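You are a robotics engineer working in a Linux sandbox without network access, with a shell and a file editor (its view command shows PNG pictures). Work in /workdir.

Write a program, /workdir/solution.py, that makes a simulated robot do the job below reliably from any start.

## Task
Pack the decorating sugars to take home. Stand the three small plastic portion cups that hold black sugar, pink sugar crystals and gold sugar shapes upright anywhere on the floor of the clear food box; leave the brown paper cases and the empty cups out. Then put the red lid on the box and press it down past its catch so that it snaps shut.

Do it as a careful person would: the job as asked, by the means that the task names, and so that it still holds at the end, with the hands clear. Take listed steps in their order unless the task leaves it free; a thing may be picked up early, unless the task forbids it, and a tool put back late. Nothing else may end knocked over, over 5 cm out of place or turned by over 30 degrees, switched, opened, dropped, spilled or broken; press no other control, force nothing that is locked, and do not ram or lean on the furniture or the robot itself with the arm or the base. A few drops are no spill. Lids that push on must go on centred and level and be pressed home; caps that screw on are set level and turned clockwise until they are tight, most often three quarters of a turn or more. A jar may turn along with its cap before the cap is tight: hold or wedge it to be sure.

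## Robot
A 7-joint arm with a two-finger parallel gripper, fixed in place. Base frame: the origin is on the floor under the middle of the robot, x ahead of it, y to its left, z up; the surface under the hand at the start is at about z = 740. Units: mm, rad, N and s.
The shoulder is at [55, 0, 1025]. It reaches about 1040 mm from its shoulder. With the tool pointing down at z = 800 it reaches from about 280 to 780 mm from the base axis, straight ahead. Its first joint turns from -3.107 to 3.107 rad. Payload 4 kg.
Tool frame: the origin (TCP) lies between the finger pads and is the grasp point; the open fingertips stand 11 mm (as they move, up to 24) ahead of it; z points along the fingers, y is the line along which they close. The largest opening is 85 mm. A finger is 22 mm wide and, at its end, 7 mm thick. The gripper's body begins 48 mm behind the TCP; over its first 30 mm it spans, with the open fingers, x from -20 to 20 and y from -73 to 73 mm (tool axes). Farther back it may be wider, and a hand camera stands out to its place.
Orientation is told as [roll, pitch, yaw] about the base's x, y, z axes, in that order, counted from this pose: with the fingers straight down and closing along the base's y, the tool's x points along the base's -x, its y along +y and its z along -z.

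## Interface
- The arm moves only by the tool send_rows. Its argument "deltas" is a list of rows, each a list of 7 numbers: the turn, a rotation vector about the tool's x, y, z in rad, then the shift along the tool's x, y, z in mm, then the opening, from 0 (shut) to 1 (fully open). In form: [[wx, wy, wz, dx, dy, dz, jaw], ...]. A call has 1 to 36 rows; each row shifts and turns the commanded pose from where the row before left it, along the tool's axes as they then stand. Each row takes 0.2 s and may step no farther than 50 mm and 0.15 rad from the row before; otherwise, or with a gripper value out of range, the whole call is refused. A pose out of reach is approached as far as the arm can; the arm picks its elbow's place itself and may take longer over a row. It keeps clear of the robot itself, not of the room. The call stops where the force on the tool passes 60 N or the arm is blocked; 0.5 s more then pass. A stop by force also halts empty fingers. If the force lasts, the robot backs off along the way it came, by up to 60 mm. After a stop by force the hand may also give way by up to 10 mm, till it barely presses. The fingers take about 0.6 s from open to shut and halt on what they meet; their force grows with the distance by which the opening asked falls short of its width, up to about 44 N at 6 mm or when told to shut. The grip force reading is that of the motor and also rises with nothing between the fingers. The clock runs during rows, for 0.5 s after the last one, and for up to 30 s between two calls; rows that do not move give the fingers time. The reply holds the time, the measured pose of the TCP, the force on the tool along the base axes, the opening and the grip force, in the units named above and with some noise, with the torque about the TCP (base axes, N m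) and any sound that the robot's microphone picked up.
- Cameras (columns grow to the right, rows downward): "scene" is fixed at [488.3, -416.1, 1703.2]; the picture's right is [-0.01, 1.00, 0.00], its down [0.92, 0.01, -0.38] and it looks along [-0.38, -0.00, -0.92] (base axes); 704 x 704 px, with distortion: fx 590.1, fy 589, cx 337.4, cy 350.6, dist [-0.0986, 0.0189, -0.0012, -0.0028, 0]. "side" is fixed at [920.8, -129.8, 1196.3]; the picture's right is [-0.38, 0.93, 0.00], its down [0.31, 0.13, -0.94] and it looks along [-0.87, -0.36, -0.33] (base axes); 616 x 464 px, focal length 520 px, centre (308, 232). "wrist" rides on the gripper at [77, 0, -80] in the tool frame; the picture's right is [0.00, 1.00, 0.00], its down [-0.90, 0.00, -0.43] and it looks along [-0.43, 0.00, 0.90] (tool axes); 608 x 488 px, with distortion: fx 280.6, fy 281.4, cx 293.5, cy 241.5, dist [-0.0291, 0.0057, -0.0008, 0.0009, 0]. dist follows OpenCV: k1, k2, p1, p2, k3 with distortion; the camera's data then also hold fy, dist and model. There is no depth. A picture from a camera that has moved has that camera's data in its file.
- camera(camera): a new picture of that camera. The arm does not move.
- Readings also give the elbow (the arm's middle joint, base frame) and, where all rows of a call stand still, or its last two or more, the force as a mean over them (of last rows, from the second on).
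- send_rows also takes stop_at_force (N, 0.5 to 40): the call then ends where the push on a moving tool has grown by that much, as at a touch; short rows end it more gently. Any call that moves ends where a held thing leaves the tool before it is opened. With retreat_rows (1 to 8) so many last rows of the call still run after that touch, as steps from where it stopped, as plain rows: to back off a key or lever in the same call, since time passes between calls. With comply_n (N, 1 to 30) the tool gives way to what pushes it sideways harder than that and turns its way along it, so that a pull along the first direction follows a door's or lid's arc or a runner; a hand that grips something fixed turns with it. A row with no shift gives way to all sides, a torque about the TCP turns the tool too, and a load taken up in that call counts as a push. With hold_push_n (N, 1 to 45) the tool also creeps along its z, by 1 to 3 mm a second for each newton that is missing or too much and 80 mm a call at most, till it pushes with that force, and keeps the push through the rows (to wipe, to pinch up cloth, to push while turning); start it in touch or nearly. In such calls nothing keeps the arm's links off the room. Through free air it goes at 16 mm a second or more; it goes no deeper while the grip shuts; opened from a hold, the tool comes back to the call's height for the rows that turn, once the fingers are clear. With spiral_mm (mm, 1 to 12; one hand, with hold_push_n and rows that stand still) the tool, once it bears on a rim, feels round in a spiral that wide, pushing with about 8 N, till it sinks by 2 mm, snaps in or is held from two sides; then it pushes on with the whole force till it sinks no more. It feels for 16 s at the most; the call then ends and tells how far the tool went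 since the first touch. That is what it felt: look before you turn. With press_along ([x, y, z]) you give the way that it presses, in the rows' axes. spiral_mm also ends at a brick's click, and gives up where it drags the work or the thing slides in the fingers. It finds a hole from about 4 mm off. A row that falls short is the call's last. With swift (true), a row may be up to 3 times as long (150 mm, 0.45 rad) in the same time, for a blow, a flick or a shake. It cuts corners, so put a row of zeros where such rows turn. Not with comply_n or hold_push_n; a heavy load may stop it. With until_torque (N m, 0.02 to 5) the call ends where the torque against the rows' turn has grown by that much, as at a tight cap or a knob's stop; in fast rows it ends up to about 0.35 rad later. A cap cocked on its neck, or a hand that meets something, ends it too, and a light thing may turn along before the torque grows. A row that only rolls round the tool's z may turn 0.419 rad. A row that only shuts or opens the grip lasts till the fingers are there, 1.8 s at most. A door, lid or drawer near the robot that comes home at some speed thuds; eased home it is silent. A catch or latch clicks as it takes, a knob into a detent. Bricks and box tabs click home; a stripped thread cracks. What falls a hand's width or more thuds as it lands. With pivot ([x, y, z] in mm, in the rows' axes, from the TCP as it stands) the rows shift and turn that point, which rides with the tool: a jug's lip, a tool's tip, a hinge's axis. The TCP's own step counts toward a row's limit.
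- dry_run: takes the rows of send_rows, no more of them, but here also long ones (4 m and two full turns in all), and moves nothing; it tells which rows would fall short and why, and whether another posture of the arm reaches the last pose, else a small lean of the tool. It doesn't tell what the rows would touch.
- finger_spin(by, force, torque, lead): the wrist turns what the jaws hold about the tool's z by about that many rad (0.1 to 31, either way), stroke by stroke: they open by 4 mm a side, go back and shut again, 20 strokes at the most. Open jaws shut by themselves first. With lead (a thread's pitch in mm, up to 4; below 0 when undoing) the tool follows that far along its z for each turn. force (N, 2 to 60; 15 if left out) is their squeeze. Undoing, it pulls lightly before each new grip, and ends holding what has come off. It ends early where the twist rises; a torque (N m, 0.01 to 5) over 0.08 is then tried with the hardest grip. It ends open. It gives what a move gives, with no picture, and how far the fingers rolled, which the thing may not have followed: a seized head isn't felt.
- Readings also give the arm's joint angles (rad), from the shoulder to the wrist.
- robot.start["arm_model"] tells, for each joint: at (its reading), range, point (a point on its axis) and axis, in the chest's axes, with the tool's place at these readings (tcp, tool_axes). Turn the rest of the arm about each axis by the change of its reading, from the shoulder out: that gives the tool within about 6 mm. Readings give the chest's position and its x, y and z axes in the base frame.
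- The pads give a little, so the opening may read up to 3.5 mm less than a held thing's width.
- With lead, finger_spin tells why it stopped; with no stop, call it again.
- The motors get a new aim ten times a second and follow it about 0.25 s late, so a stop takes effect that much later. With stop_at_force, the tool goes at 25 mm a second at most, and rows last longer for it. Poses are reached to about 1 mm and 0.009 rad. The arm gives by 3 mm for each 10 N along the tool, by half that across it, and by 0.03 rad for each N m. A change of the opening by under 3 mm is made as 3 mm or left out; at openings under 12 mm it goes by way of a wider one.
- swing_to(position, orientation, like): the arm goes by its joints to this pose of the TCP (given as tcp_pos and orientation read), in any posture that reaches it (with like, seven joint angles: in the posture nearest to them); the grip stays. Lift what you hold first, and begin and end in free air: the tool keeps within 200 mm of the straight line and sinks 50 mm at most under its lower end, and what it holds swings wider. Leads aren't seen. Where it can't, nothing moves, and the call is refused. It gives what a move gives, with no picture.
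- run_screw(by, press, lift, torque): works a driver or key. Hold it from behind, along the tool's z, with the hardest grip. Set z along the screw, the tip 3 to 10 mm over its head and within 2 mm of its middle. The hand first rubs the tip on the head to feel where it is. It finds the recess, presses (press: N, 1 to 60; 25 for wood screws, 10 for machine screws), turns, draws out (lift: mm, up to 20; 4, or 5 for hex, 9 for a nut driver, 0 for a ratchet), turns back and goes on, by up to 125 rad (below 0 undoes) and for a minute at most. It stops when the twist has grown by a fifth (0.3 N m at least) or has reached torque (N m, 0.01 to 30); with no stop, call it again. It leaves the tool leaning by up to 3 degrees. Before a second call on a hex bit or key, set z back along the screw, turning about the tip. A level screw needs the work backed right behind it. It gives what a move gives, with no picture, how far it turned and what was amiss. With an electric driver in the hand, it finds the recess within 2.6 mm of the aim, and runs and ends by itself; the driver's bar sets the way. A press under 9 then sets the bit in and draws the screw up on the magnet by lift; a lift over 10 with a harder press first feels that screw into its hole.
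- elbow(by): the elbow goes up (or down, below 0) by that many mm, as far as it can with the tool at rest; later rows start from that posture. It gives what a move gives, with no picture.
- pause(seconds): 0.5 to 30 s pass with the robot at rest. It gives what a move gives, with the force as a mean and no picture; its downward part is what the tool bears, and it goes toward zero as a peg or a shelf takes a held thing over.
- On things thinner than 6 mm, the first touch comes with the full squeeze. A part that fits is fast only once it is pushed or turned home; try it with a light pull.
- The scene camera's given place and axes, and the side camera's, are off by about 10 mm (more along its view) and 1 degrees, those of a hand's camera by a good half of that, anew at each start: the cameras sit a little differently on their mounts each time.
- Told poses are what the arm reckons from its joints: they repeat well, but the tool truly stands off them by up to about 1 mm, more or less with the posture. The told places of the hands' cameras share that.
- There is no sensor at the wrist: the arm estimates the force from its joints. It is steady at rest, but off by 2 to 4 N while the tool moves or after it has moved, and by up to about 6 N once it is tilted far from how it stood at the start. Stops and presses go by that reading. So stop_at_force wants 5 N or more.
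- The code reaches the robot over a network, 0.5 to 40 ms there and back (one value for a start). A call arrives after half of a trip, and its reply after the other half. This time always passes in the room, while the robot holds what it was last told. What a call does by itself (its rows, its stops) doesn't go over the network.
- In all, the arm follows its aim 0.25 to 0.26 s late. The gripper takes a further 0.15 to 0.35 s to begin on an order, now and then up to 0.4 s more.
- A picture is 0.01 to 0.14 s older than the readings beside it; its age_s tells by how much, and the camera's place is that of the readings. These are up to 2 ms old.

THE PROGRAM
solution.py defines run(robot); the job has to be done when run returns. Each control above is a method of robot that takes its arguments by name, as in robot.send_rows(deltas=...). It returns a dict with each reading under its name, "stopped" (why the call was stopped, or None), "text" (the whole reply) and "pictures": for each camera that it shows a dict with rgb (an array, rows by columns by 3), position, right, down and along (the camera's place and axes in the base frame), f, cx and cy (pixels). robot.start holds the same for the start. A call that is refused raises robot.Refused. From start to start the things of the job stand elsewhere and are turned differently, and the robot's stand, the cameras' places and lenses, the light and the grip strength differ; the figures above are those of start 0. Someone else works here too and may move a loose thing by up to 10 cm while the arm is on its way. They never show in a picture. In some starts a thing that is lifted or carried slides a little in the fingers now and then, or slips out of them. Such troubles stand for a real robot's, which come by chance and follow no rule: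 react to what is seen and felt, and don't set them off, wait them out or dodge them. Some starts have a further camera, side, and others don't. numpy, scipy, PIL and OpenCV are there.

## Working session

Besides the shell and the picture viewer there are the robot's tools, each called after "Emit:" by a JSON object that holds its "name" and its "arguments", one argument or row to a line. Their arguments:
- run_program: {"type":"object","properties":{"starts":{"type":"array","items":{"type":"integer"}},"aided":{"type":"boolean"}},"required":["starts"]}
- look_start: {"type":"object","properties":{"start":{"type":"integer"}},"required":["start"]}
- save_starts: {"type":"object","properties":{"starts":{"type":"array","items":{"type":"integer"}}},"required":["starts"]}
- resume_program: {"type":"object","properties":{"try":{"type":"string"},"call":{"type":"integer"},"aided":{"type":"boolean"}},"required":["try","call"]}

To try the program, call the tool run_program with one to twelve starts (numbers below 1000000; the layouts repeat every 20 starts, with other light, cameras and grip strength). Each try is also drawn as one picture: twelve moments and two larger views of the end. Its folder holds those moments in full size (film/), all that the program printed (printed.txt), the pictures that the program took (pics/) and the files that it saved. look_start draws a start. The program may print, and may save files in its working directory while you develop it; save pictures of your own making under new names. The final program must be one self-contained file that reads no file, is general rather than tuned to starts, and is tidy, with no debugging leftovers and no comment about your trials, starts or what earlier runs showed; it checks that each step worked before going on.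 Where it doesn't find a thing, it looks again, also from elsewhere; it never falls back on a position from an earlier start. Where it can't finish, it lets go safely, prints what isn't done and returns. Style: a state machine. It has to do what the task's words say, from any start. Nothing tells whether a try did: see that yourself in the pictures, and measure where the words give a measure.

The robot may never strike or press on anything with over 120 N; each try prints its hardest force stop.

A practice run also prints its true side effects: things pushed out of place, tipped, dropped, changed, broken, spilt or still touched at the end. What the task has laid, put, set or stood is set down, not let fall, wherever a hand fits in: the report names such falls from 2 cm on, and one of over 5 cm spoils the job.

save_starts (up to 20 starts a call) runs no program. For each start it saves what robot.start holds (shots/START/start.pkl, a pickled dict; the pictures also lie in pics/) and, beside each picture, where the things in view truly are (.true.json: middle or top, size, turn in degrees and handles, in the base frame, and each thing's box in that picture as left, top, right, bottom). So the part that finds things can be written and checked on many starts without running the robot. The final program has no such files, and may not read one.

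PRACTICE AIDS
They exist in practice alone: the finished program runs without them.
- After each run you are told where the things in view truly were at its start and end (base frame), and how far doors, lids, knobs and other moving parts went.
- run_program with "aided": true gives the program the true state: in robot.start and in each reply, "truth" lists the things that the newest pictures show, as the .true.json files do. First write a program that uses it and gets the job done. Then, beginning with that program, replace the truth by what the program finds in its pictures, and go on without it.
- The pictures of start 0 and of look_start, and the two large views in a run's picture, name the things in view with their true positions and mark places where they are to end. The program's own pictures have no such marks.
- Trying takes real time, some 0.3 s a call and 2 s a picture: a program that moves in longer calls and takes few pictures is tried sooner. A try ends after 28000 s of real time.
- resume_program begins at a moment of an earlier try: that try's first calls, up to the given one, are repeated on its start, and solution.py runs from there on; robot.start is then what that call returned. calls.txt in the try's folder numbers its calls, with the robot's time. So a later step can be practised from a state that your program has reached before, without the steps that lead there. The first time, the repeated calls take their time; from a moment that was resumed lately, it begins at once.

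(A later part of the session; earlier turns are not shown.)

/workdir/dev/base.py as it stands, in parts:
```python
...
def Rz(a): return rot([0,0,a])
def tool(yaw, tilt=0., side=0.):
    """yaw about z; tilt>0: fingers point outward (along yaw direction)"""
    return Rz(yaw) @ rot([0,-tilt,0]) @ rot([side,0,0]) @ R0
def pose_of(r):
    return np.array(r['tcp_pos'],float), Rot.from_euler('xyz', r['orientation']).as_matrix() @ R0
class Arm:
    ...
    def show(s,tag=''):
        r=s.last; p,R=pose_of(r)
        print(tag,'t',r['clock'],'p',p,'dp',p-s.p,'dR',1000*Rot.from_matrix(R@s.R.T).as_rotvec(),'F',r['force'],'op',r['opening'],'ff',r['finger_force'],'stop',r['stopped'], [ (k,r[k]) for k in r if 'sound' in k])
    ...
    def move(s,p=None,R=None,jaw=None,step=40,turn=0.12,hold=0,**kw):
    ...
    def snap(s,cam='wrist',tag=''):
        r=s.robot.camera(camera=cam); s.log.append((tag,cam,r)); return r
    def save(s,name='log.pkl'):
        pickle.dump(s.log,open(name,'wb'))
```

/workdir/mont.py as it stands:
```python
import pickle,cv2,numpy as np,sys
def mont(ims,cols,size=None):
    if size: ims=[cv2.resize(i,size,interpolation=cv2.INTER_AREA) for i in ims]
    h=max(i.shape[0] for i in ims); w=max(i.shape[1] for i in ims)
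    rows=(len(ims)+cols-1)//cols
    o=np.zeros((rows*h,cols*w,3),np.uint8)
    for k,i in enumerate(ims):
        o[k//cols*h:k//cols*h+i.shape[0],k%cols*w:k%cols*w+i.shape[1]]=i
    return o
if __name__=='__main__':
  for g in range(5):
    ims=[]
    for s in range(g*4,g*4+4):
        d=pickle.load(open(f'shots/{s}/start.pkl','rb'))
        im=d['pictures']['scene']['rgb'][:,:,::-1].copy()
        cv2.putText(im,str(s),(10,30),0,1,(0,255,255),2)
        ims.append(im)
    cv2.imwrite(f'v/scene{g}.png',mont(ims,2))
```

```bash
cd /workdir && ls runs/002_start8 runs/002_start8/pics; grep -v -E '^(clock|tcp_pos|orientation|force|moment|opening|finger_force|joint|elbow|chest|stopped in)' runs/002_start8/printed.txt | cut -c1-260 | head -30; head -8 runs/002_start8/calls.txt | cut -c1-200
cat > a.py <<'E'
import pickle,cv2,numpy as np
from mont import mont
L=pickle.load(open('runs/002_start8/log.pkl','rb'))
ims=[r['pictures'][c]['rgb'][:,:,::-1] for t,c,r in L if c=='wrist']
cv2.imwrite('v/a.png',mont(ims,3))
print(L[0][2]['truth'])
E
python3 a.py | cut -c1-600
```

```text
runs/002_start8:
calls.txt
film
film.png
log.pkl
pics
printed.txt
solution.py

runs/002_start8/pics:
000_scene.json
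000_scene.png
000_side.json
000_side.png
000_wrist.json
000_wrist.png
002_wrist.json
002_wrist.png
004_wrist.json
004_wrist.png
006_wrist.json
006_wrist.png
009_wrist.json
009_wrist.png
033_wrist.json
033_wrist.png
035_wrist.json
035_wrist.png
037_wrist.json
037_wrist.png
040_wrist.json
040_wrist.png
041_scene.json
041_scene.png
042_side.json
042_side.png
dict_keys(['stopped', 'text', 'clock', 'tcp_pos', 'orientation', 'force', 'moment', 'opening', 'finger_force', 'joint angles', 'elbow', 'chest position', 'chest axes', 'truth', 'pictures', 'arm_model'])
m t 1.8 p [449.2  99.7 999.9] dp [-0.8 -0.3 -0.1] dR [-2. -4. -0.] F [1.7, -2.5, 0.8] op 85.0 ff 0.0 stop None []
dict_keys(['stopped', 'text', 'clock', 'tcp_pos', 'orientation', 'force', 'moment', 'opening', 'finger_force', 'joint angles', 'elbow', "joints allow a turn about the tool's z of", 'chest position', 'chest axes', 'truth', 'pictures']) dict_keys([])
taken
dict_keys(['stopped', 'text', 'taken', 'truth', 'pictures'])
m t 3.4 p [419.8 239.8 899.2] dp [-0.2 -0.2 -0.8] dR [-3.  0.  0.] F [1.2, -1.1, 1.0] op 85.0 ff 0.0 stop None []
m t 4.5 p [399.6 239.8 819.4] dp [-0.4 -0.2 -0.6] dR [-2.  0.  0.] F [1.6, -1.1, 0.4] op 85.0 ff 0.0 stop None []
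m t 5.8 p [439.9 239.4 819.9] dp [-0.1 -0.6 -0.1] dR [-5. -0.  2.] F [1.9, -1.2, -0.3] op 0.0 ff 24.0 stop None []
m t 9.4 p [379.  239.5 809.9] dp [-1.  -0.5 -0.1] dR [2.  0.  0.2] F [3.0, -1.8, 0.5] op 0.0 ff 24.2 stop None []
touch t 11.9 p [379.5 239.6 787. ] dp [0. 0. 0.] dR [0. 0. 0.] F [2.0, -1.7, 1.6] op 0.0 ff 20.3 stop stopped in row 10: the force on the tool changed by as much as was asked; the commanded pose now lies on the row's line, as far along as the tool got []
hold t 13.0 p [379.5 239.6 787. ] dp [0. 0. 0.] dR [0. 0. 0.] F [2.0, -1.8, 1.2] op 0.0 ff 19.6 stop None []
up t 13.7 p [379.  239.7 819.7] dp [-1.  -0.3 -0.3] dR [ 2. -0.  0.] F [1.8, -0.3, -1.2] op 0.0 ff 24.2 stop None []
m t 14.7 p [435.1 240.3 809.2] dp [ 0.1  0.3 -0.8] dR [ 0.   4.  -1.8] F [1.3, -1.4, -0.5] op 0.0 ff 24.4 stop None []
touch t 17.5 p [435.4 240.  781.3] dp [0. 0. 0.] dR [0. 0. 0.] F [0.8, -1.9, 2.0] op 0.0 ff 23.7 stop stopped in row 11: the force on the tool changed by as much as was asked; the commanded pose now lies on the row's line, as far along as the tool got []
hold t 18.6 p [435.4 240.1 781.4] dp [0.  0.1 0.1] dR [0. 0. 0.] F [0.7, -2.0, 1.6] op 0.0 ff 24.1 stop None []
up t 19.3 p [434.7 240.1 820. ] dp [-0.3  0.1  0. ] dR [ 1. -1. -0.] F [1.0, -0.8, -1.2] op 0.0 ff 24.2 stop None []
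m t 20.1 p [449.3 239.8 810.1] dp [-0.7 -0.2  0.1] dR [0.  0.  8.2] F [0.5, -0.2, 0.0] op 0.0 ff 24.3 stop None []
touch t 22.9 p [449.9 240.  781.9] dp [0. 0. 0.] dR [0. 0. 0.] F [1.7, -0.9, 2.1] op 0.0 ff 24.2 stop stopped in row 11: the force on the tool changed by as much as was asked; the commanded pose now lies on the row's line, as far along as the tool got []
hold t 24.0 p [449.9 240.  782. ] dp [0.  0.  0.1] dR [0. 0. 0.] F [1.5, -1.2, 1.9] op 0.0 ff 23.9 stop None []
up t 24.7 p [449.9 240.6 820.9] dp [-0.1  0.6  0.9] dR [ 2.01 -1.99 -0.01] F [0.7, -2.4, -2.1] op 0.0 ff 24.7 stop None []
m t 26.2 p [499.5 370.  809. ] dp [-0.5  0.  -1. ] dR [-5.  -0.   0.2] F [0.9, -2.0, -0.4] op 0.0 ff 24.2 stop None []
touch t 30.1 p [499.4 369.8 763.8] dp [0. 0. 0.] dR [0. 0. 0.] F [1.0, 0.4, 2.4] op 0.0 ff 24.2 stop stopped in row 17: the force on the tool changed by as much as was asked; the commanded pose now lies on the row's line, as far along as the tool got []
hold t 31.3 p [499.5 369.9 763.8] dp [0.1 0.1 0. ] dR [0. 0. 0.] F [1.2, 0.4, 2.3] op 0.0 ff 24.2 stop None []
up t 32.2 p [500.1 369.9 820.1] dp [ 0.1 -0.1  0.1] dR [-2.   -2.    0.01] F [1.5, -2.0, -0.5] op 0.0 ff 24.6 stop None []
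m t 36.8 p [418.5 -33.9 920.1] dp [-1.5  0.1  0.1] dR [ 2. -1.  0.] F [3.0, -1.2, -0.9] op 85.0 ff 0.0 stop None []
m t 37.9 p [398.7 -34.6 860.6] dp [-1.3 -0.6  0.6] dR [-4.   -4.   -2.01] F [2.7, 0.4, 1.1] op 85.0 ff 0.1 stop None []
m t 40.3 p [720.3  19.5 899.2] dp [ 0.3 -0.5 -0.8] dR [ 0.01  5.   -4.  ] F [1.6, -2.1, 0.6] op 85.0 ff 0.1 stop None []
m t 41.3 p [720.   19.4 820.2] dp [ 0.  -0.6  0.2] dR [ 4. -0. -2.] F [2.7, -1.4, 1.0] op 85.0 ff 0.0 stop None []
1 1.8 s send_rows
2 1.8 s camera
3 3.4 s send_rows
4 3.4 s camera
5 4.5 s send_rows
6 4.6 s camera
7 5.8 s send_rows
8 5.9 s camera
[{'name': 'portion cup of black sugar', 'centre': [697.0, -17.0, 755.0], 'size': [42.0, 41.0, 30.0], 'yaw': 90.0, 'tilt': 0, 'foot_top_z': [740.0, 770.0]}, {'name': 'box', 'top': [386.0, -34.0, 744.0], 'size': [130.0, 110.0], 'yaw': -177.0}, {'name': 'portion cup of pink sugar crystals', 'centre': [725.0, 23.0, 755.0], 'size': [42.0, 41.0, 30.0], 'yaw': 90.0, 'tilt': 0, 'foot_top_z': [740.0, 770.0]}, {'name': 'portion cup of gold sugar shapes', 'centre': [734.0, 67.0, 755.0], 'size': [42.0, 41.0, 30.0], 'yaw': 90.0, 'tilt': 0, 'foot_top_z': [740.0, 770.0]}, {'name': 'take-home box', 'centre': 
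```

View /workdir/v/a.png

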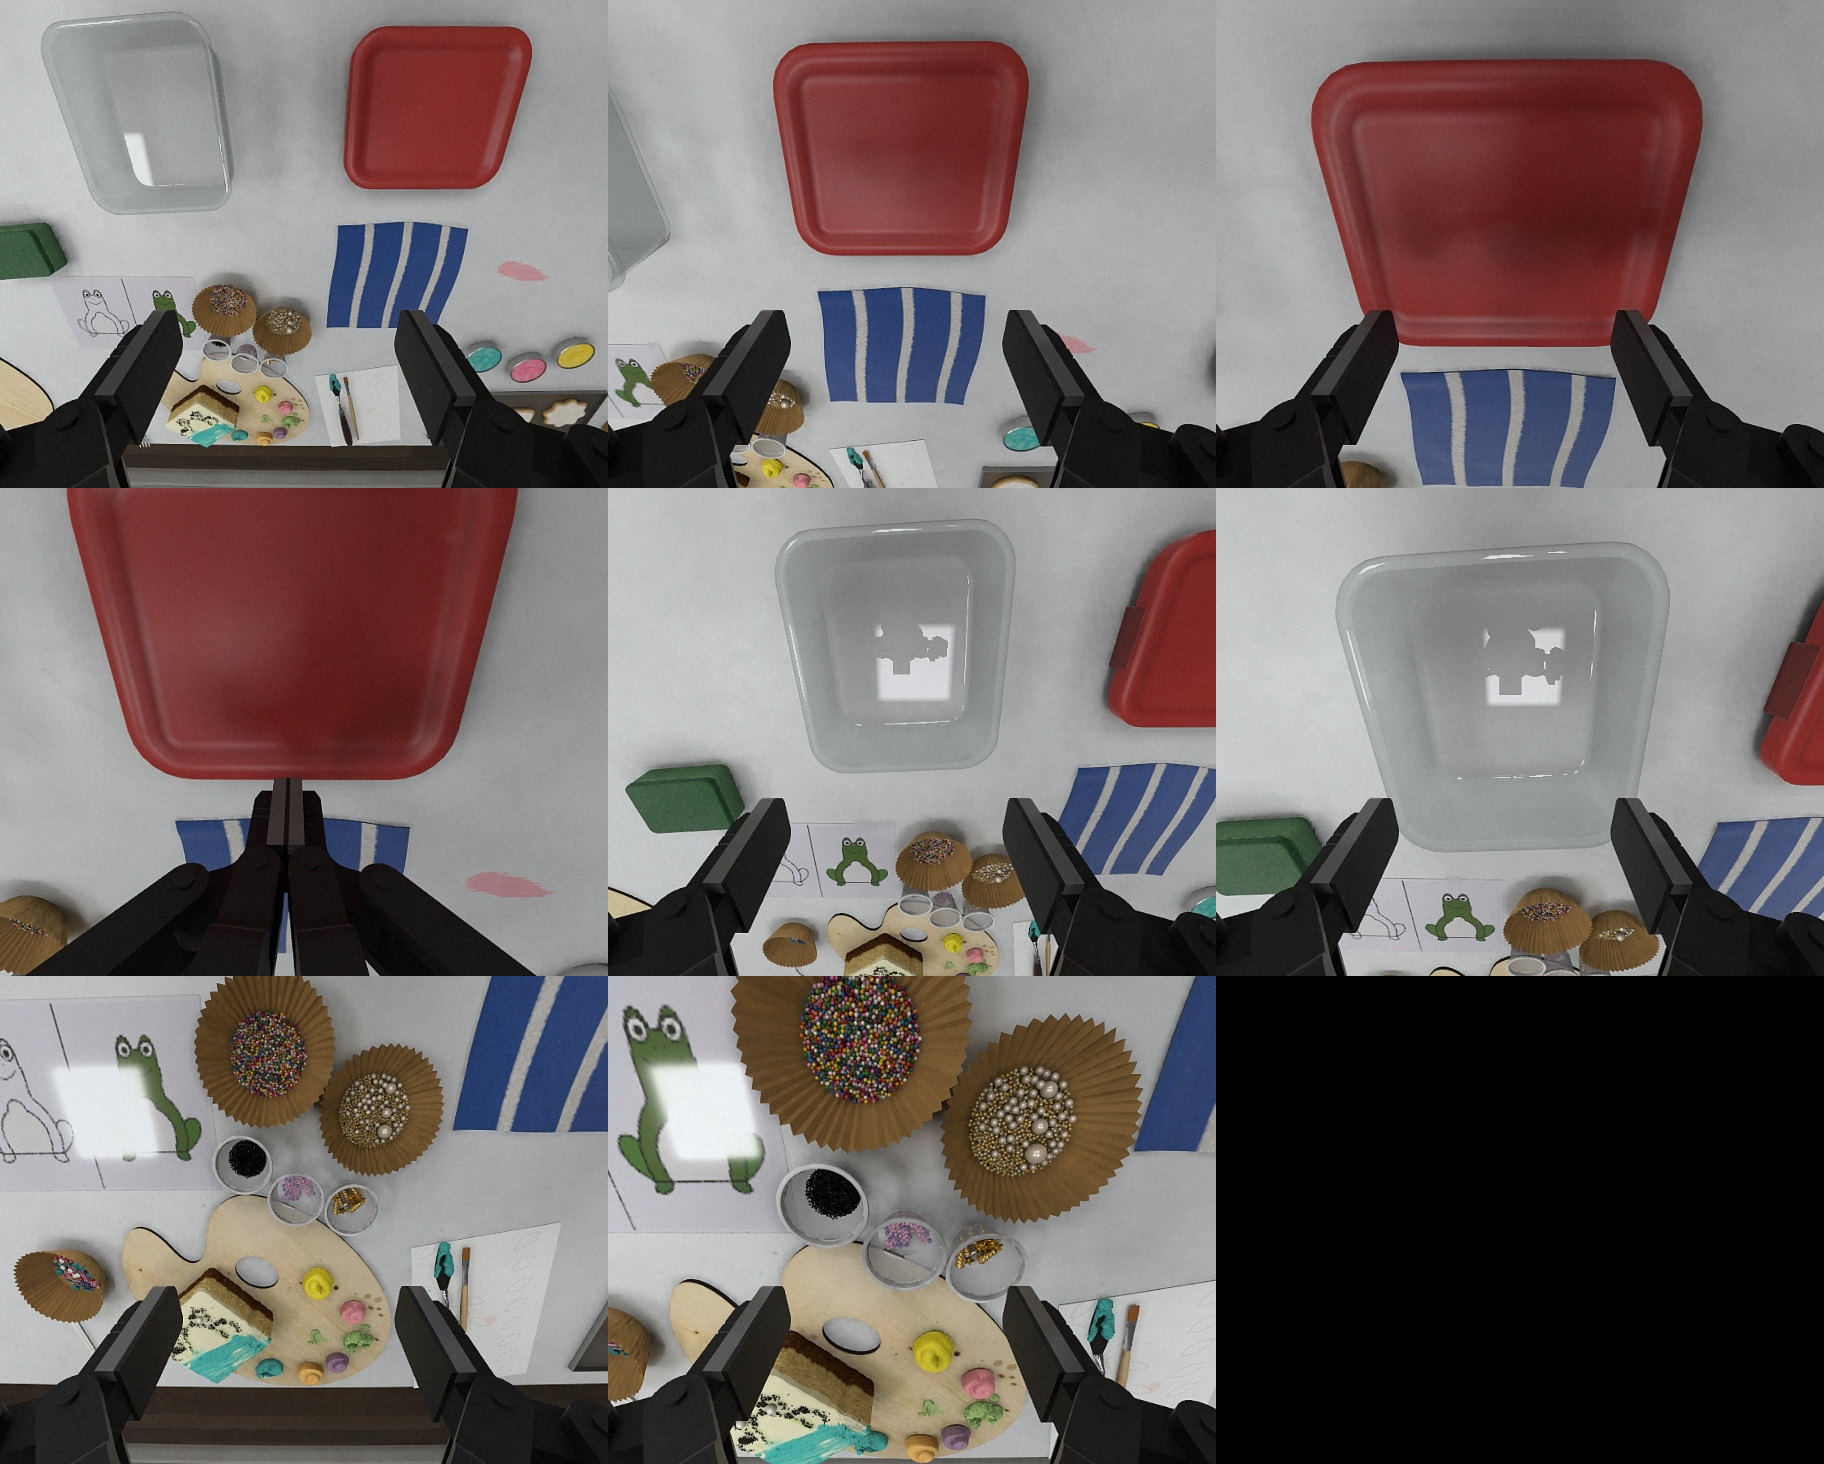

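```bash
cd /workdir && cat > dev/e2.py <<'E'
def run(robot):
    a=Arm(robot)
    a.move([450,100,1000],tool(0))
    a.move([380,290,820],tool(0),jaw=0)
    for dy in [30,50,56,60,63,66,69,72,76,80,84,88,91]:
        a.move([380,240+dy,796],hold=1)
        r=a.move([380,240+dy,775],stop_at_force=5,step=1.5)
        r2=a.move(hold=2)
        print(dy, r['tcp_pos'], r2['tcp_pos'], r2['force'], bool(r['stopped']))
        a.move([380,240+dy,798])
    a.move([380,240,860],jaw=85)
    a.move([500,240,830],tool(0,-0.5)); a.snap()
    a.move([380,100,850],tool(np.pi/2,0.5)); a.snap()
    a.move([380,140,800],tool(np.pi/2,0.7)); a.snap()
    a.move([380,140,900],tool(np.pi/2,0.7));
    a.save()
E
sed -i 's/    a.move(\[380,100,850\].*//; s/    a.move(\[380,140,800\].*//; s/    a.move(\[380,140,900\].*/    a.move([440,330,800],tool(0,0)); a.snap(); a.move([380,330,800],tool(0,0)); a.snap()/' dev/e2.py
cat dev/base.py dev/e2.py > solution.py
```

```text
(no output)
```

Emit:
{"name": "run_program", "arguments": {
  "starts": [8],
  "aided": true
}}

```text
start 8: the program ran to its end; ended at 71 s after 61 calls; force stops 0; side effects: none; picture: runs/003_start8/film.png
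truly, at the start (base frame, mm): portion cup of black sugar middle [697.0, -17.0, 755.0], turned 90.0 degrees; box top [386.0, -34.0, 744.0], turned -177.0 degrees; portion cup of pink sugar crystals middle [725.0, 23.0, 755.0], turned 90.0 degrees; portion cup of gold sugar shapes middle [734.0, 67.0, 755.0], turned 90.0 degrees; take-home box middle [386.0, -34.0, 774.0], turned -177.0 degrees; baking case of rainbow sprinkles middle [624.0, 3.0, 755.0], turned 90.0 degrees; frog pattern card middle [655.0, -150.0, 740.0], its own corners [[725.0, -258.0, 740.0], [726.0, -42.0, 740.0], [586.0, -42.0, 740.0], [585.0, -258.0, 740.0]], 100% lying open; table sponge middle [537.0, -265.0, 756.0]; baking case of sugar pearls middle [662.0, 83.0, 755.0], turned 90.0 degrees; baking case of mixed sprinkles middle [812.0, -201.0, 755.0], turned 90.0 degrees; yellow icing dollop middle [822.0, 44.0, 749.0]; painted cake middle [867.0, -65.0, 760.0]; wiping cloth middle [592.0, 238.0, 741.0], its own corners [[676.0, 148.0, 742.0], [681.0, 317.0, 742.0], [513.0, 324.0, 741.0], [508.0, 155.0, 741.0]], 100% lying open; used wooden palette middle [858.0, -13.0, 742.0], turned 90.0 degrees; lid middle [380.0, 240.0, 758.0], turned 90.0 degrees
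truly, at the end (base frame, mm): portion cup of black sugar middle [697.0, -17.0, 755.0], turned 90.0 degrees; box top [386.0, -34.0, 744.0], turned -177.0 degrees; portion cup of pink sugar crystals middle [725.0, 23.0, 755.0], turned 90.0 degrees; portion cup of gold sugar shapes middle [734.0, 67.0, 755.0], turned 90.0 degrees; take-home box middle [386.0, -34.0, 774.0], turned -177.0 degrees; lid middle [380.0, 239.0, 758.0], turned 90.0 degrees; wiping cloth middle [592.0, 238.0, 741.0], its own corners [[676.0, 148.0, 742.0], [681.0, 317.0, 742.0], [513.0, 324.0, 741.0], [508.0, 155.0, 741.0]], 100% lying open; teaspoon middle [380.0, 585.0, 747.0], turned -180.0 degrees; teaspoon middle [362.0, 621.0, 747.0], turned 178.0 degrees; teaspoon middle [384.0, 657.0, 747.0], turned 176.0 degrees; pan of teal food paint middle [734.0, 400.0, 747.0], turned 78.0 degrees; baking case of sugar pearls middle [662.0, 83.0, 755.0], turned 90.0 degrees; baking case of rainbow sprinkles middle [624.0, 3.0, 755.0], turned 90.0 degrees; pan of pink food paint middle [760.0, 482.0, 747.0], turned 98.0 degrees; pan of yellow food paint middle [728.0, 547.0, 747.0], turned 115.0 degrees; side plate middle [580.0, 690.0, 750.0], turned 90.0 degrees
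30 [379.9, 268.8, 786.8] [379.8, 268.9, 786.9] [1.9, -1.3, 1.8] True
50 [380.4, 290.3, 786.8] [380.4, 290.4, 786.9] [1.7, -2.2, 0.9] True
56 [379.9, 296.1, 786.9] [379.9, 296.1, 786.9] [1.8, -1.5, 1.4] True
60 [380.0, 300.1, 786.7] [380.1, 300.2, 786.8] [1.2, -2.0, 1.8] True
63 [379.8, 303.1, 786.7] [379.8, 303.2, 786.8] [0.8, -2.4, 1.3] True
66 [379.6, 305.6, 786.9] [379.6, 305.6, 786.9] [0.7, 0.7, 0.9] True
69 [380.1, 309.3, 790.5] [380.1, 309.3, 790.5] [2.3, -1.8, 1.1] True
72 [380.3, 312.1, 790.6] [380.2, 312.1, 790.6] [2.0, -0.8, 0.5] True
76 [379.4, 316.2, 790.6] [379.4, 316.3, 790.6] [0.5, -0.7, 0.9] True
80 [380.3, 319.7, 790.6] [380.4, 319.8, 790.6] [0.9, -0.8, 1.0] True
84 [379.9, 324.1, 790.6] [380.0, 324.1, 790.6] [2.6, -1.2, 1.5] True
88 [380.8, 328.0, 790.5] [380.7, 328.1, 790.5] [1.9, 0.0, 2.0] True
91 [379.5, 330.4, 785.1] [379.6, 330.6, 785.1] [1.9, 0.1, 1.9] True
```

```bash
cd /workdir && cat >> dev/base.py <<'E'
def truth(r,*names):
    for t in r['truth']:
        if t['name'] in names: print('    T',t['name'],t.get('centre'),t.get('yaw'),t.get('tilt'),t.get('foot_top_z'),t.get('size'))
def extra(r):
    print('    X',[l for l in r['text'].split('\n') if l.split(':')[0] not in ('clock','tcp_pos','orientation','force','moment','opening','finger_force','joint angles','elbow','chest position','chest axes',"joints allow a turn about the tool's z of") and not l.startswith('truth')], [k for k in r if k not in ('stopped', 'text', 'clock', 'tcp_pos', 'orientation', 'force', 'moment', 'opening', 'finger_force', 'joint angles', 'elbow', "joints allow a turn about the tool's z of", 'chest position', 'chest axes', 'truth', 'pictures')])
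E
cat > dev/e3.py <<'E'
def run(robot):
    a=Arm(robot)
    a.move([450,100,1000],tool(0))
    # long side pinch (far side, +x)
    a.move([450,240,820],tool(np.pi/2),jaw=26)
    a.move([450,240,795],hold=1)
    a.move([450,240,787.5],step=3,hold=1); a.show('down')
    a.move(jaw=0,hold=2); a.show('shut'); truth(a.snap(),'lid')
    a.move([450,240,800],step=5); a.show('up'); truth(a.snap(),'lid')
    a.move([450,240,880],step=20); a.show('up'); truth(a.snap(),'lid'); a.snap('side')
    y=np.radians(3); c=np.array([386,-34,0.])
    g=c+Rz(y)@[0,-70,0]
    a.move(g+[0,0,880],tool(y),step=25); a.show('over'); truth(a.snap(),'lid','take-home box')
    a.move(g+[0,0,860]);
    for z in range(856,826,-2):
        r=a.move(g+[0,0,z],hold=2); a.show('dn'); 
        if z%4==0: truth(a.snap(),'lid','take-home box')
        if r['force'][2]>5: break
    a.snap('side')
    a.move(jaw=26,hold=2); a.show('open');truth(a.snap(),'lid','take-home box')
    a.move(g+[0,0,900]); truth(a.snap(),'lid','take-home box');a.snap('side')
    a.move(c+[0,0,870],jaw=0)
    r=a.move(c+[0,0,820],stop_at_force=5,step=3); a.show('touch'); extra(r)
    for k in range(10):
        r=a.move(a.p-[0,0,1.5],hold=2); a.show('press'); extra(r)
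        if r['force'][2]>45: break
    a.move(c+[0,0,900],jaw=85); truth(a.snap(),'lid','take-home box');a.snap('side')
    a.save()
E
cat dev/base.py dev/e3.py > solution.py
```

```text
(no output)
```

Emit:
{"name": "run_program", "arguments": {
  "starts": [8],
  "aided": true
}}

```text
start 8: the program ran to its end; ended at 51 s after 56 calls; force stops 0; side effects: none; picture: runs/004_start8/film.png
truly, at the start (base frame, mm): portion cup of black sugar middle [697.0, -17.0, 755.0], turned 90.0 degrees; box top [386.0, -34.0, 744.0], turned -177.0 degrees; portion cup of pink sugar crystals middle [725.0, 23.0, 755.0], turned 90.0 degrees; portion cup of gold sugar shapes middle [734.0, 67.0, 755.0], turned 90.0 degrees; take-home box middle [386.0, -34.0, 774.0], turned -177.0 degrees; baking case of rainbow sprinkles middle [624.0, 3.0, 755.0], turned 90.0 degrees; frog pattern card middle [655.0, -150.0, 740.0], its own corners [[725.0, -258.0, 740.0], [726.0, -42.0, 740.0], [586.0, -42.0, 740.0], [585.0, -258.0, 740.0]], 100% lying open; table sponge middle [537.0, -265.0, 756.0]; baking case of sugar pearls middle [662.0, 83.0, 755.0], turned 90.0 degrees; baking case of mixed sprinkles middle [812.0, -201.0, 755.0], turned 90.0 degrees; yellow icing dollop middle [822.0, 44.0, 749.0]; painted cake middle [867.0, -65.0, 760.0]; wiping cloth middle [592.0, 238.0, 741.0], its own corners [[676.0, 148.0, 742.0], [681.0, 317.0, 742.0], [513.0, 324.0, 741.0], [508.0, 155.0, 741.0]], 100% lying open; used wooden palette middle [858.0, -13.0, 742.0], turned 90.0 degrees; lid middle [380.0, 240.0, 758.0], turned 90.0 degrees
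truly, at the end (base frame, mm): portion cup of black sugar middle [697.0, -17.0, 755.0], turned 90.0 degrees; box top [385.0, -20.0, 744.0], turned -178.0 degrees; portion cup of pink sugar crystals middle [725.0, 23.0, 755.0], turned 90.0 degrees; portion cup of gold sugar shapes middle [734.0, 67.0, 755.0], turned 90.0 degrees; take-home box middle [385.0, -20.0, 774.0], turned -178.0 degrees; baking case of rainbow sprinkles middle [624.0, 3.0, 755.0], turned 90.0 degrees; lid middle [380.0, 240.0, 758.0], turned 90.0 degrees; table sponge middle [537.0, -265.0, 756.0]; frog pattern card middle [655.0, -150.0, 740.0], its own corners [[725.0, -258.0, 740.0], [726.0, -42.0, 740.0], [586.0, -42.0, 740.0], [585.0, -258.0, 740.0]], 100% lying open; baking case of sugar pearls middle [662.0, 83.0, 755.0], turned 90.0 degrees; wiping cloth middle [592.0, 238.0, 741.0], its own corners [[676.0, 148.0, 742.0], [681.0, 317.0, 742.0], [513.0, 324.0, 741.0], [508.0, 155.0, 741.0]], 100% lying open
 0.94 -0.2   1.1 ] dR [ 5.05 -0.73  1.64] F [2.1, -1.3, 4.6] op 25.9 ff 0.3 stop None []
    T take-home box [386.0, -20.0, 774.0] -177.0 0 [740.0, 808.0] [162.0, 142.0, 68.0]
    T lid [380.0, 240.0, 758.0] 90.0 0 [750.0, 767.0] [170.0, 150.0, 17.0]
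    T take-home box [385.0, -20.0, 774.0] -178.0 0 [740.0, 808.0] [162.0, 142.0, 68.0]
    T lid [380.0, 240.0, 758.0] 90.0 0 [750.0, 767.0] [170.0, 150.0, 17.0]
touch t 39.0 p [386.  -34.2 820.7] dp [ 0.  -0.2  0.7] dR [-0.1   2.   -0.36] F [1.4, -0.1, 0.6] op 0.0 ff 24.0 stop None []
    X [] []
press t 40.1 p [386.4 -34.3 819.2] dp [ 0.4 -0.3  0.7] dR [0.   0.   1.64] F [0.8, -0.6, 0.6] op 0.0 ff 23.8 stop None []
    X ['mean force: [0.81, -0.69, 0.63]'] ['mean force']
press t 41.3 p [386.4 -34.2 816.8] dp [ 0.4 -0.2 -0.2] dR [0.   0.   1.64] F [1.2, -0.8, 0.6] op 0.0 ff 23.9 stop None []
    X ['mean force: [1.06, -0.79, 0.61]'] ['mean force']
press t 42.4 p [386.6 -34.3 816.2] dp [ 0.6 -0.3  0.7] dR [0.   0.   1.64] F [1.0, -0.9, 0.4] op 0.0 ff 24.0 stop None []
    X ['mean force: [1.04, -0.83, 0.42]'] ['mean force']
press t 43.5 p [386.7 -34.3 815. ] dp [ 0.7 -0.3  1. ] dR [0.   0.   1.64] F [1.4, -0.5, 0.6] op 0.0 ff 24.1 stop None []
    X ['mean force: [1.43, -0.52, 0.55]'] ['mean force']
press t 44.7 p [386.5 -34.1 813.1] dp [ 0.5 -0.1  0.6] dR [0.   0.   1.64] F [1.3, -0.7, 1.3] op 0.0 ff 23.8 stop None []
    X ['mean force: [1.32, -0.64, 1.12]'] ['mean force']
press t 45.8 p [386.7 -34.1 812. ] dp [ 0.7 -0.1  1. ] dR [0.   0.   1.64] F [1.0, -0.9, 1.7] op 0.0 ff 24.0 stop None []
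    X ['mean force: [1.05, -0.87, 1.55]'] ['mean force']
press t 46.9 p [386.5 -34.3 810.1] dp [ 0.5 -0.3  0.6] dR [0.   0.   1.64] F [1.5, -0.7, 1.4] op 0.0 ff 24.5 stop None []
    X ['mean force: [1.4, -0.72, 1.39]'] ['mean force']
press t 48.0 p [386.3 -34.3 809. ] dp [ 0.3 -0.3  1. ] dR [0.   0.   1.64] F [1.5, -1.1, 1.1] op 0.0 ff 24.2 stop None []
    X ['mean force: [1.56, -1.22, 1.17]'] ['mean force']
press t 49.2 p [386.5 -34.4 806.7] dp [ 0.5 -0.4  0.2] dR [0.   0.   1.64] F [1.8, -1.1, 1.3] op 0.0 ff 24.5 stop None []
    X ['mean force: [1.79, -1.1, 1.25]'] ['mean force']
press t 50.3 p [386.3 -34.2 806.1] dp [ 0.3 -0.2  1.1] dR [0.   0.   1.64] F [1.7, -1.4, 1.3] op 0.0 ff 24.5 stop None []
    X ['mean force: [1.71, -1.37, 1.33]'] ['mean force']
    T take-home box [385.0, -20.0, 774.0] -178.0 0 [740.0, 808.0] [162.0, 142.0, 68.0]
    T lid [380.0, 240.0, 758.0] 90.0 0 [750.0, 767.0] [170.0, 150.0, 17.0]
```

```bash
cd /workdir && head -16 runs/004_start8/printed.txt | cut -c1-200
```

```text
down t 7.4 p [449.4 238.8 786.9] dp [-0.6 -1.2 -0.6] dR [-3.   4.  -1.8] F [1.6, -2.0, 2.3] op 25.5 ff 0.0 stop None []
shut t 8.9 p [449.4 238.8 787. ] dp [-0.6 -1.2 -0.5] dR [-3.   4.  -1.8] F [1.5, -2.1, 2.4] op 11.9 ff 29.7 stop None []
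    T lid [381.0, 240.0, 759.0] 90.0 1 [749.0, 768.0] [170.0, 150.0, 17.0]
up t 10.0 p [449.8 239.3 799.5] dp [-0.2 -0.7 -0.5] dR [-3.   2.  -1.8] F [2.0, -1.3, -1.0] op 11.9 ff 29.9 stop None []
    T lid [381.0, 240.0, 771.0] 90.0 1 [762.0, 780.0] [170.0, 150.0, 17.0]
up t 11.2 p [449.3 239.9 864.3] dp [0. 0. 0.] dR [0. 0. 0.] F [2.7, -1.3, -1.3] op 0.0 ff 24.3 stop stopped in row 4: the held thing left the tool; the commanded pose is now the measured one []
    T lid [380.0, 240.0, 758.0] 90.0 0 [750.0, 767.0] [170.0, 150.0, 17.0]
over t 14.8 p [ 389.9 -104.4  880.3] dp [ 0.24 -0.5   0.3 ] dR [ 3.84  3.2  -1.37] F [1.9, 0.5, -1.1] op 0.0 ff 24.3 stop None []
    T take-home box [386.0, -34.0, 774.0] -177.0 0 [740.0, 808.0] [162.0, 142.0, 68.0]
    T lid [380.0, 240.0, 758.0] 90.0 0 [750.0, 767.0] [170.0, 150.0, 17.0]
dn t 16.7 p [ 389.7 -104.3  856. ] dp [ 0.04 -0.4   0.  ] dR [1.79 4.1  0.64] F [0.5, -1.5, 1.3] op 0.0 ff 24.4 stop None []
    T take-home box [386.0, -34.0, 774.0] -177.0 0 [740.0, 808.0] [162.0, 142.0, 68.0]
    T lid [380.0, 240.0, 758.0] 90.0 0 [750.0, 767.0] [170.0, 150.0, 17.0]
dn t 17.8 p [ 389.9 -104.   854. ] dp [ 0.24 -0.1   0.  ] dR [1.79 4.1  0.64] F [0.3, -1.5, 1.7] op 0.0 ff 23.6 stop None []
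dn t 19.0 p [ 389.6 -104.2  852. ] dp [-0.06 -0.3   0.  ] dR [1.79 4.1  0.64] F [0.7, -1.4, 1.5] op 0.0 ff 24.0 stop None []
    T take-home box [386.0, -34.0, 774.0] -177.0 0 [740.0, 808.0] [162.0, 142.0, 68.0]
```

```bash
cd /workdir && cat > dev/e4.py <<'E'
def lidT(a):
    r=a.snap()
    for t in r['truth']:
        if t['name']=='lid': return t
def run(robot):
    a=Arm(robot)
    a.move([450,100,1000],tool(0))
    a.move([420,240,880],tool(0))
    for side,z,step in [('long',787.5,5),('short',787.5,5),('long',786,5),('short',787,20),('long',787.5,20)]:
        t=lidT(a); c=np.array(t['centre']); y=np.radians(t['yaw'])
        if side=='long': g=c+Rz(y)@[0,-69,0]; R=tool(y)
        else: g=c+Rz(y)@[79,0,0]; R=tool(y-np.pi/2)
        g[2]=0
        print('==',side,z,step,t['centre'],t['yaw'])
        a.move(g+[0,0,820],R,jaw=26)
        a.move(g+[0,0,795],hold=1)
        a.move(g+[0,0,z],step=3,hold=1)
        a.move(jaw=0,hold=2); a.show('shut'); truth(a.snap(),'lid')
        for h in [800,800,830,830,800]:
            r=a.move(g+[0,0,h],step=step,hold=5); print(h,r['opening'],r['finger_force'],r['stopped']); truth(a.snap(),'lid')
            if r['opening']<3: break
        if r['opening']>3: a.move(g+[0,0,z+.5],step=3)
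        a.move(jaw=26,hold=2)
        a.move(g+[0,0,850])
    a.save()
E
cat dev/base.py dev/e4.py > solution.py
```

```text
(no output)
```

Emit:
{"name": "run_program", "arguments": {
  "starts": [8],
  "aided": true
}}

```text
start 8: the program ran to its end; ended at 103 s after 88 calls; force stops 0; side effects: none; picture: runs/005_start8/film.png
truly, at the start (base frame, mm): portion cup of black sugar middle [697.0, -17.0, 755.0], turned 90.0 degrees; box top [386.0, -34.0, 744.0], turned -177.0 degrees; portion cup of pink sugar crystals middle [725.0, 23.0, 755.0], turned 90.0 degrees; portion cup of gold sugar shapes middle [734.0, 67.0, 755.0], turned 90.0 degrees; take-home box middle [386.0, -34.0, 774.0], turned -177.0 degrees; baking case of rainbow sprinkles middle [624.0, 3.0, 755.0], turned 90.0 degrees; frog pattern card middle [655.0, -150.0, 740.0], its own corners [[725.0, -258.0, 740.0], [726.0, -42.0, 740.0], [586.0, -42.0, 740.0], [585.0, -258.0, 740.0]], 100% lying open; table sponge middle [537.0, -265.0, 756.0]; baking case of sugar pearls middle [662.0, 83.0, 755.0], turned 90.0 degrees; baking case of mixed sprinkles middle [812.0, -201.0, 755.0], turned 90.0 degrees; yellow icing dollop middle [822.0, 44.0, 749.0]; painted cake middle [867.0, -65.0, 760.0]; wiping cloth middle [592.0, 238.0, 741.0], its own corners [[676.0, 148.0, 742.0], [681.0, 317.0, 742.0], [513.0, 324.0, 741.0], [508.0, 155.0, 741.0]], 100% lying open; used wooden palette middle [858.0, -13.0, 742.0], turned 90.0 degrees; lid middle [380.0, 240.0, 758.0], turned 90.0 degrees
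truly, at the end (base frame, mm): portion cup of black sugar middle [697.0, -17.0, 755.0], turned 90.0 degrees; box top [386.0, -34.0, 744.0], turned -177.0 degrees; portion cup of pink sugar crystals middle [725.0, 23.0, 755.0], turned 90.0 degrees; portion cup of gold sugar shapes middle [734.0, 67.0, 755.0], turned 90.0 degrees; take-home box middle [386.0, -34.0, 774.0], turned -177.0 degrees; lid middle [382.0, 240.0, 758.0], turned 90.0 degrees; wiping cloth middle [592.0, 238.0, 741.0], its own corners [[676.0, 148.0, 742.0], [681.0, 317.0, 742.0], [513.0, 324.0, 741.0], [508.0, 155.0, 741.0]], 100% lying open; baking case of sugar pearls middle [662.0, 83.0, 755.0], turned 90.0 degrees; baking case of rainbow sprinkles middle [624.0, 3.0, 755.0], turned 90.0 degrees; pan of teal food paint middle [734.0, 400.0, 747.0], turned 78.0 degrees; teaspoon middle [380.0, 585.0, 747.0], turned -180.0 degrees; pan of pink food paint middle [760.0, 482.0, 747.0], turned 98.0 degrees; teaspoon middle [362.0, 621.0, 747.0], turned 178.0 degrees; pan of yellow food paint middle [728.0, 547.0, 747.0], turned 115.0 degrees; yellow icing dollop middle [822.0, 44.0, 749.0]; flat paint brush middle [873.0, 204.0, 744.0], turned -168.0 degrees
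0.0 1 [762.0, 780.0] [170.0, 150.0, 17.0]
== short 787.5 5 [380.0, 240.0, 758.0] 90.0
shut t 32.9 p [379.8 318.8 787.8] dp [-0.2 -0.2  0.3] dR [-3. -3.  2.] F [0.4, -1.2, 1.7] op 11.9 ff 29.7 stop None []
    T lid [381.0, 240.0, 758.0] 90.0 0 [750.0, 767.0] [170.0, 150.0, 17.0]
800 11.9 30.4 None
    T lid [381.0, 240.0, 771.0] 90.0 0 [762.0, 779.0] [170.0, 150.0, 17.0]
800 11.9 29.6 None
    T lid [381.0, 240.0, 771.0] 90.0 0 [762.0, 779.0] [170.0, 150.0, 17.0]
830 11.9 29.3 None
    T lid [381.0, 240.0, 801.0] 90.0 0 [792.0, 809.0] [170.0, 150.0, 17.0]
830 11.9 29.6 None
    T lid [381.0, 240.0, 801.0] 90.0 0 [792.0, 809.0] [170.0, 150.0, 17.0]
800 11.9 29.9 None
    T lid [381.0, 240.0, 771.0] 90.0 0 [762.0, 779.0] [170.0, 150.0, 17.0]
== long 786 5 [381.0, 240.0, 758.0] 90.0
shut t 55.2 p [450.3 239.8 786.7] dp [ 0.3 -0.2  0.7] dR [-2.  -0.   2.2] F [1.6, -1.7, 0.2] op 11.9 ff 29.6 stop None []
    T lid [382.0, 240.0, 759.0] 90.0 1 [749.0, 768.0] [170.0, 150.0, 17.0]
800 11.9 30.1 None
    T lid [382.0, 240.0, 773.0] 90.0 1 [764.0, 782.0] [170.0, 150.0, 17.0]
800 11.9 29.4 None
    T lid [382.0, 240.0, 773.0] 90.0 1 [764.0, 782.0] [170.0, 150.0, 17.0]
830 11.9 29.8 None
    T lid [381.0, 240.0, 803.0] 90.0 1 [794.0, 812.0] [170.0, 150.0, 17.0]
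830 11.9 29.7 None
    T lid [381.0, 240.0, 803.0] 90.0 1 [794.0, 812.0] [170.0, 150.0, 17.0]
800 11.9 29.6 None
    T lid [381.0, 240.0, 773.0] 90.0 1 [764.0, 782.0] [170.0, 150.0, 17.0]
== short 787 20 [382.0, 240.0, 758.0] 90.0
shut t 77.8 p [381.5 318.7 788.3] dp [-0.5 -0.3  1.3] dR [ 0. -3.  2.] F [1.4, -1.0, 1.6] op 11.9 ff 29.5 stop None []
    T lid [382.0, 240.0, 758.0] 90.0 0 [750.0, 767.0] [170.0, 150.0, 17.0]
800 11.9 30.2 None
    T lid [382.0, 240.0, 772.0] 90.0 0 [763.0, 780.0] [170.0, 150.0, 17.0]
800 11.9 29.7 None
    T lid [382.0, 240.0, 772.0] 90.0 0 [763.0, 780.0] [170.0, 150.0, 17.0]
830 11.9 29.4 None
    T lid [382.0, 240.0, 802.0] 90.0 0 [793.0, 810.0] [170.0, 150.0, 17.0]
830 11.9 29.9 None
    T lid [382.0, 240.0, 802.0] 90.0 0 [793.0, 810.0] [170.0, 150.0, 17.0]
800 11.9 30.1 None
    T lid [382.0, 239.0, 771.0] 90.0 0 [763.0, 780.0] [170.0, 150.0, 17.0]
== long 787.5 20 [382.0, 240.0, 758.0] 90.0
shut t 98.3 p [451.6 239.7 790. ] dp [ 0.6 -0.3  2.5] dR [ 2.01  4.   -3.79] F [2.2, 0.5, 1.2] op 0.0 ff 23.4 stop None []
    T lid [383.0, 240.0, 759.0] 90.0 1 [749.0, 768.0] [170.0, 150.0, 17.0]
800 0.0 24.1 None
    T lid [382.0, 240.0, 758.0] 90.0 0 [750.0, 767.0] [170.0, 150.0, 17.0]
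```

```bash
cd /workdir && cat runs/005_start8/printed.txt | cut -c1-150 | sed 's/\[170.0, 150.0, 17.0\]//' | head -40
```

```text
== long 787.5 5 [380.0, 240.0, 758.0] 90.0
shut t 10.6 p [449.1 239.7 786.8] dp [ 0.1 -0.3 -0.7] dR [-4.  -0.   0.2] F [1.6, -1.3, 1.6] op 11.9 ff 29.6 stop None []
    T lid [381.0, 240.0, 759.0] 90.0 1 [749.0, 768.0] 
800 11.9 30.1 None
    T lid [380.0, 240.0, 771.0] 90.0 1 [762.0, 780.0] 
800 11.9 29.9 None
    T lid [380.0, 240.0, 771.0] 90.0 1 [762.0, 780.0] 
830 11.9 29.6 None
    T lid [380.0, 240.0, 801.0] 90.0 1 [792.0, 811.0] 
830 11.9 30.3 None
    T lid [380.0, 240.0, 801.0] 90.0 1 [792.0, 811.0] 
800 11.9 30.4 None
    T lid [381.0, 240.0, 771.0] 90.0 1 [762.0, 780.0] 
== short 787.5 5 [380.0, 240.0, 758.0] 90.0
shut t 32.9 p [379.8 318.8 787.8] dp [-0.2 -0.2  0.3] dR [-3. -3.  2.] F [0.4, -1.2, 1.7] op 11.9 ff 29.7 stop None []
    T lid [381.0, 240.0, 758.0] 90.0 0 [750.0, 767.0] 
800 11.9 30.4 None
    T lid [381.0, 240.0, 771.0] 90.0 0 [762.0, 779.0] 
800 11.9 29.6 None
    T lid [381.0, 240.0, 771.0] 90.0 0 [762.0, 779.0] 
830 11.9 29.3 None
    T lid [381.0, 240.0, 801.0] 90.0 0 [792.0, 809.0] 
830 11.9 29.6 None
    T lid [381.0, 240.0, 801.0] 90.0 0 [792.0, 809.0] 
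800 11.9 29.9 None
    T lid [381.0, 240.0, 771.0] 90.0 0 [762.0, 779.0] 
== long 786 5 [381.0, 240.0, 758.0] 90.0
shut t 55.2 p [450.3 239.8 786.7] dp [ 0.3 -0.2  0.7] dR [-2.  -0.   2.2] F [1.6, -1.7, 0.2] op 11.9 ff 29.6 stop None []
    T lid [382.0, 240.0, 759.0] 90.0 1 [749.0, 768.0] 
800 11.9 30.1 None
    T lid [382.0, 240.0, 773.0] 90.0 1 [764.0, 782.0] 
800 11.9 29.4 None
    T lid [382.0, 240.0, 773.0] 90.0 1 [764.0, 782.0] 
830 11.9 29.8 None
    T lid [381.0, 240.0, 803.0] 90.0 1 [794.0, 812.0] 
830 11.9 29.7 None
    T lid [381.0, 240.0, 803.0] 90.0 1 [794.0, 812.0] 
800 11.9 29.6 None
    T lid [381.0, 240.0, 773.0] 90.0 1 [764.0, 782.0] 
== short 787 20 [382.0, 240.0, 758.0] 90.0
```

```bash
cd /workdir && cat >> dev/base.py <<'E'
def fine(a,p,R=None,tol=0.4,**kw):
    p=np.array(p,float); R=a.R if R is None else R
    for k in range(3):
        a.p,a.R=pose_of(a.last)
        r=a.move(p,R,hold=1,**kw)
        q,Q=pose_of(r)
        if r['stopped'] or (np.linalg.norm(q-p)<tol and np.linalg.norm(Rot.from_matrix(Q@R.T).as_rotvec())<0.004): break
    return r
def T(a,name,cam='wrist'):
    r=a.snap(cam)
    for t in r['truth']:
        if t['name']==name: return t
E
cat > dev/e5.py <<'E'
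def run(robot):
    a=Arm(robot)
    r=robot.dry_run(deltas=[[0,0,0,-500,0,0,1],[0,0,1.0,0,0,0,1]]); print(r)
    a.move([450,100,1000],tool(0))
    a.move([450,240,820],tool(np.pi/2),jaw=26)
    fine(a,[449,240,795]); fine(a,[449,240,787.2],step=3); a.show('down')
    a.move(jaw=0,hold=2); a.show('shut')
    a.move([449,240,800],step=5); 
    a.move([449,240,870],step=10); a.show('up'); truth(a.snap(),'lid'); a.snap('side')
    y=np.radians(3); c=np.array([386,-34,0.])
    g=c+Rz(y)@[0,-68.5,0]
    a.move(g+[0,0,870],tool(y),step=15,turn=.08); a.show('over'); truth(a.snap(),'lid','take-home box')
    fine(a,g+[0,0,862]); a.show('over'); truth(a.snap(),'lid','take-home box')
    for z in range(856,826,-2):
        r=a.move(g+[0,0,z],hold=2); print(r['tcp_pos'],r['force'],r['moment'],r['opening'],r['stopped'])
        if z%4==0: truth(a.snap(),'lid')
        if r['force'][2]>6: break
    a.snap('side'); truth(a.snap(),'lid','take-home box')
    a.move(jaw=26,hold=2); a.show('open');truth(a.snap(),'lid','take-home box')
    a.move(g+[0,0,900]); truth(a.snap(),'lid','take-home box');a.snap('side')
    a.move(c+[0,0,870],jaw=0)
    r=a.move(c+[0,0,820],stop_at_force=5,step=3); a.show('touch')
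    for k in range(16):
        r=a.move(a.p-[0,0,1.5],hold=2); print(r['tcp_pos'],r['force'],[(k,r[k]) for k in r if 'sound' in k or 'hear' in k],r['stopped'])
        if r['force'][2]>45: break
    extra(r)
    a.move(c+[0,0,900],jaw=85); truth(a.snap(),'lid','take-home box');a.snap('side')
    a.save()
E
cat dev/base.py dev/e5.py > solution.py
```

```text
(no output)
```

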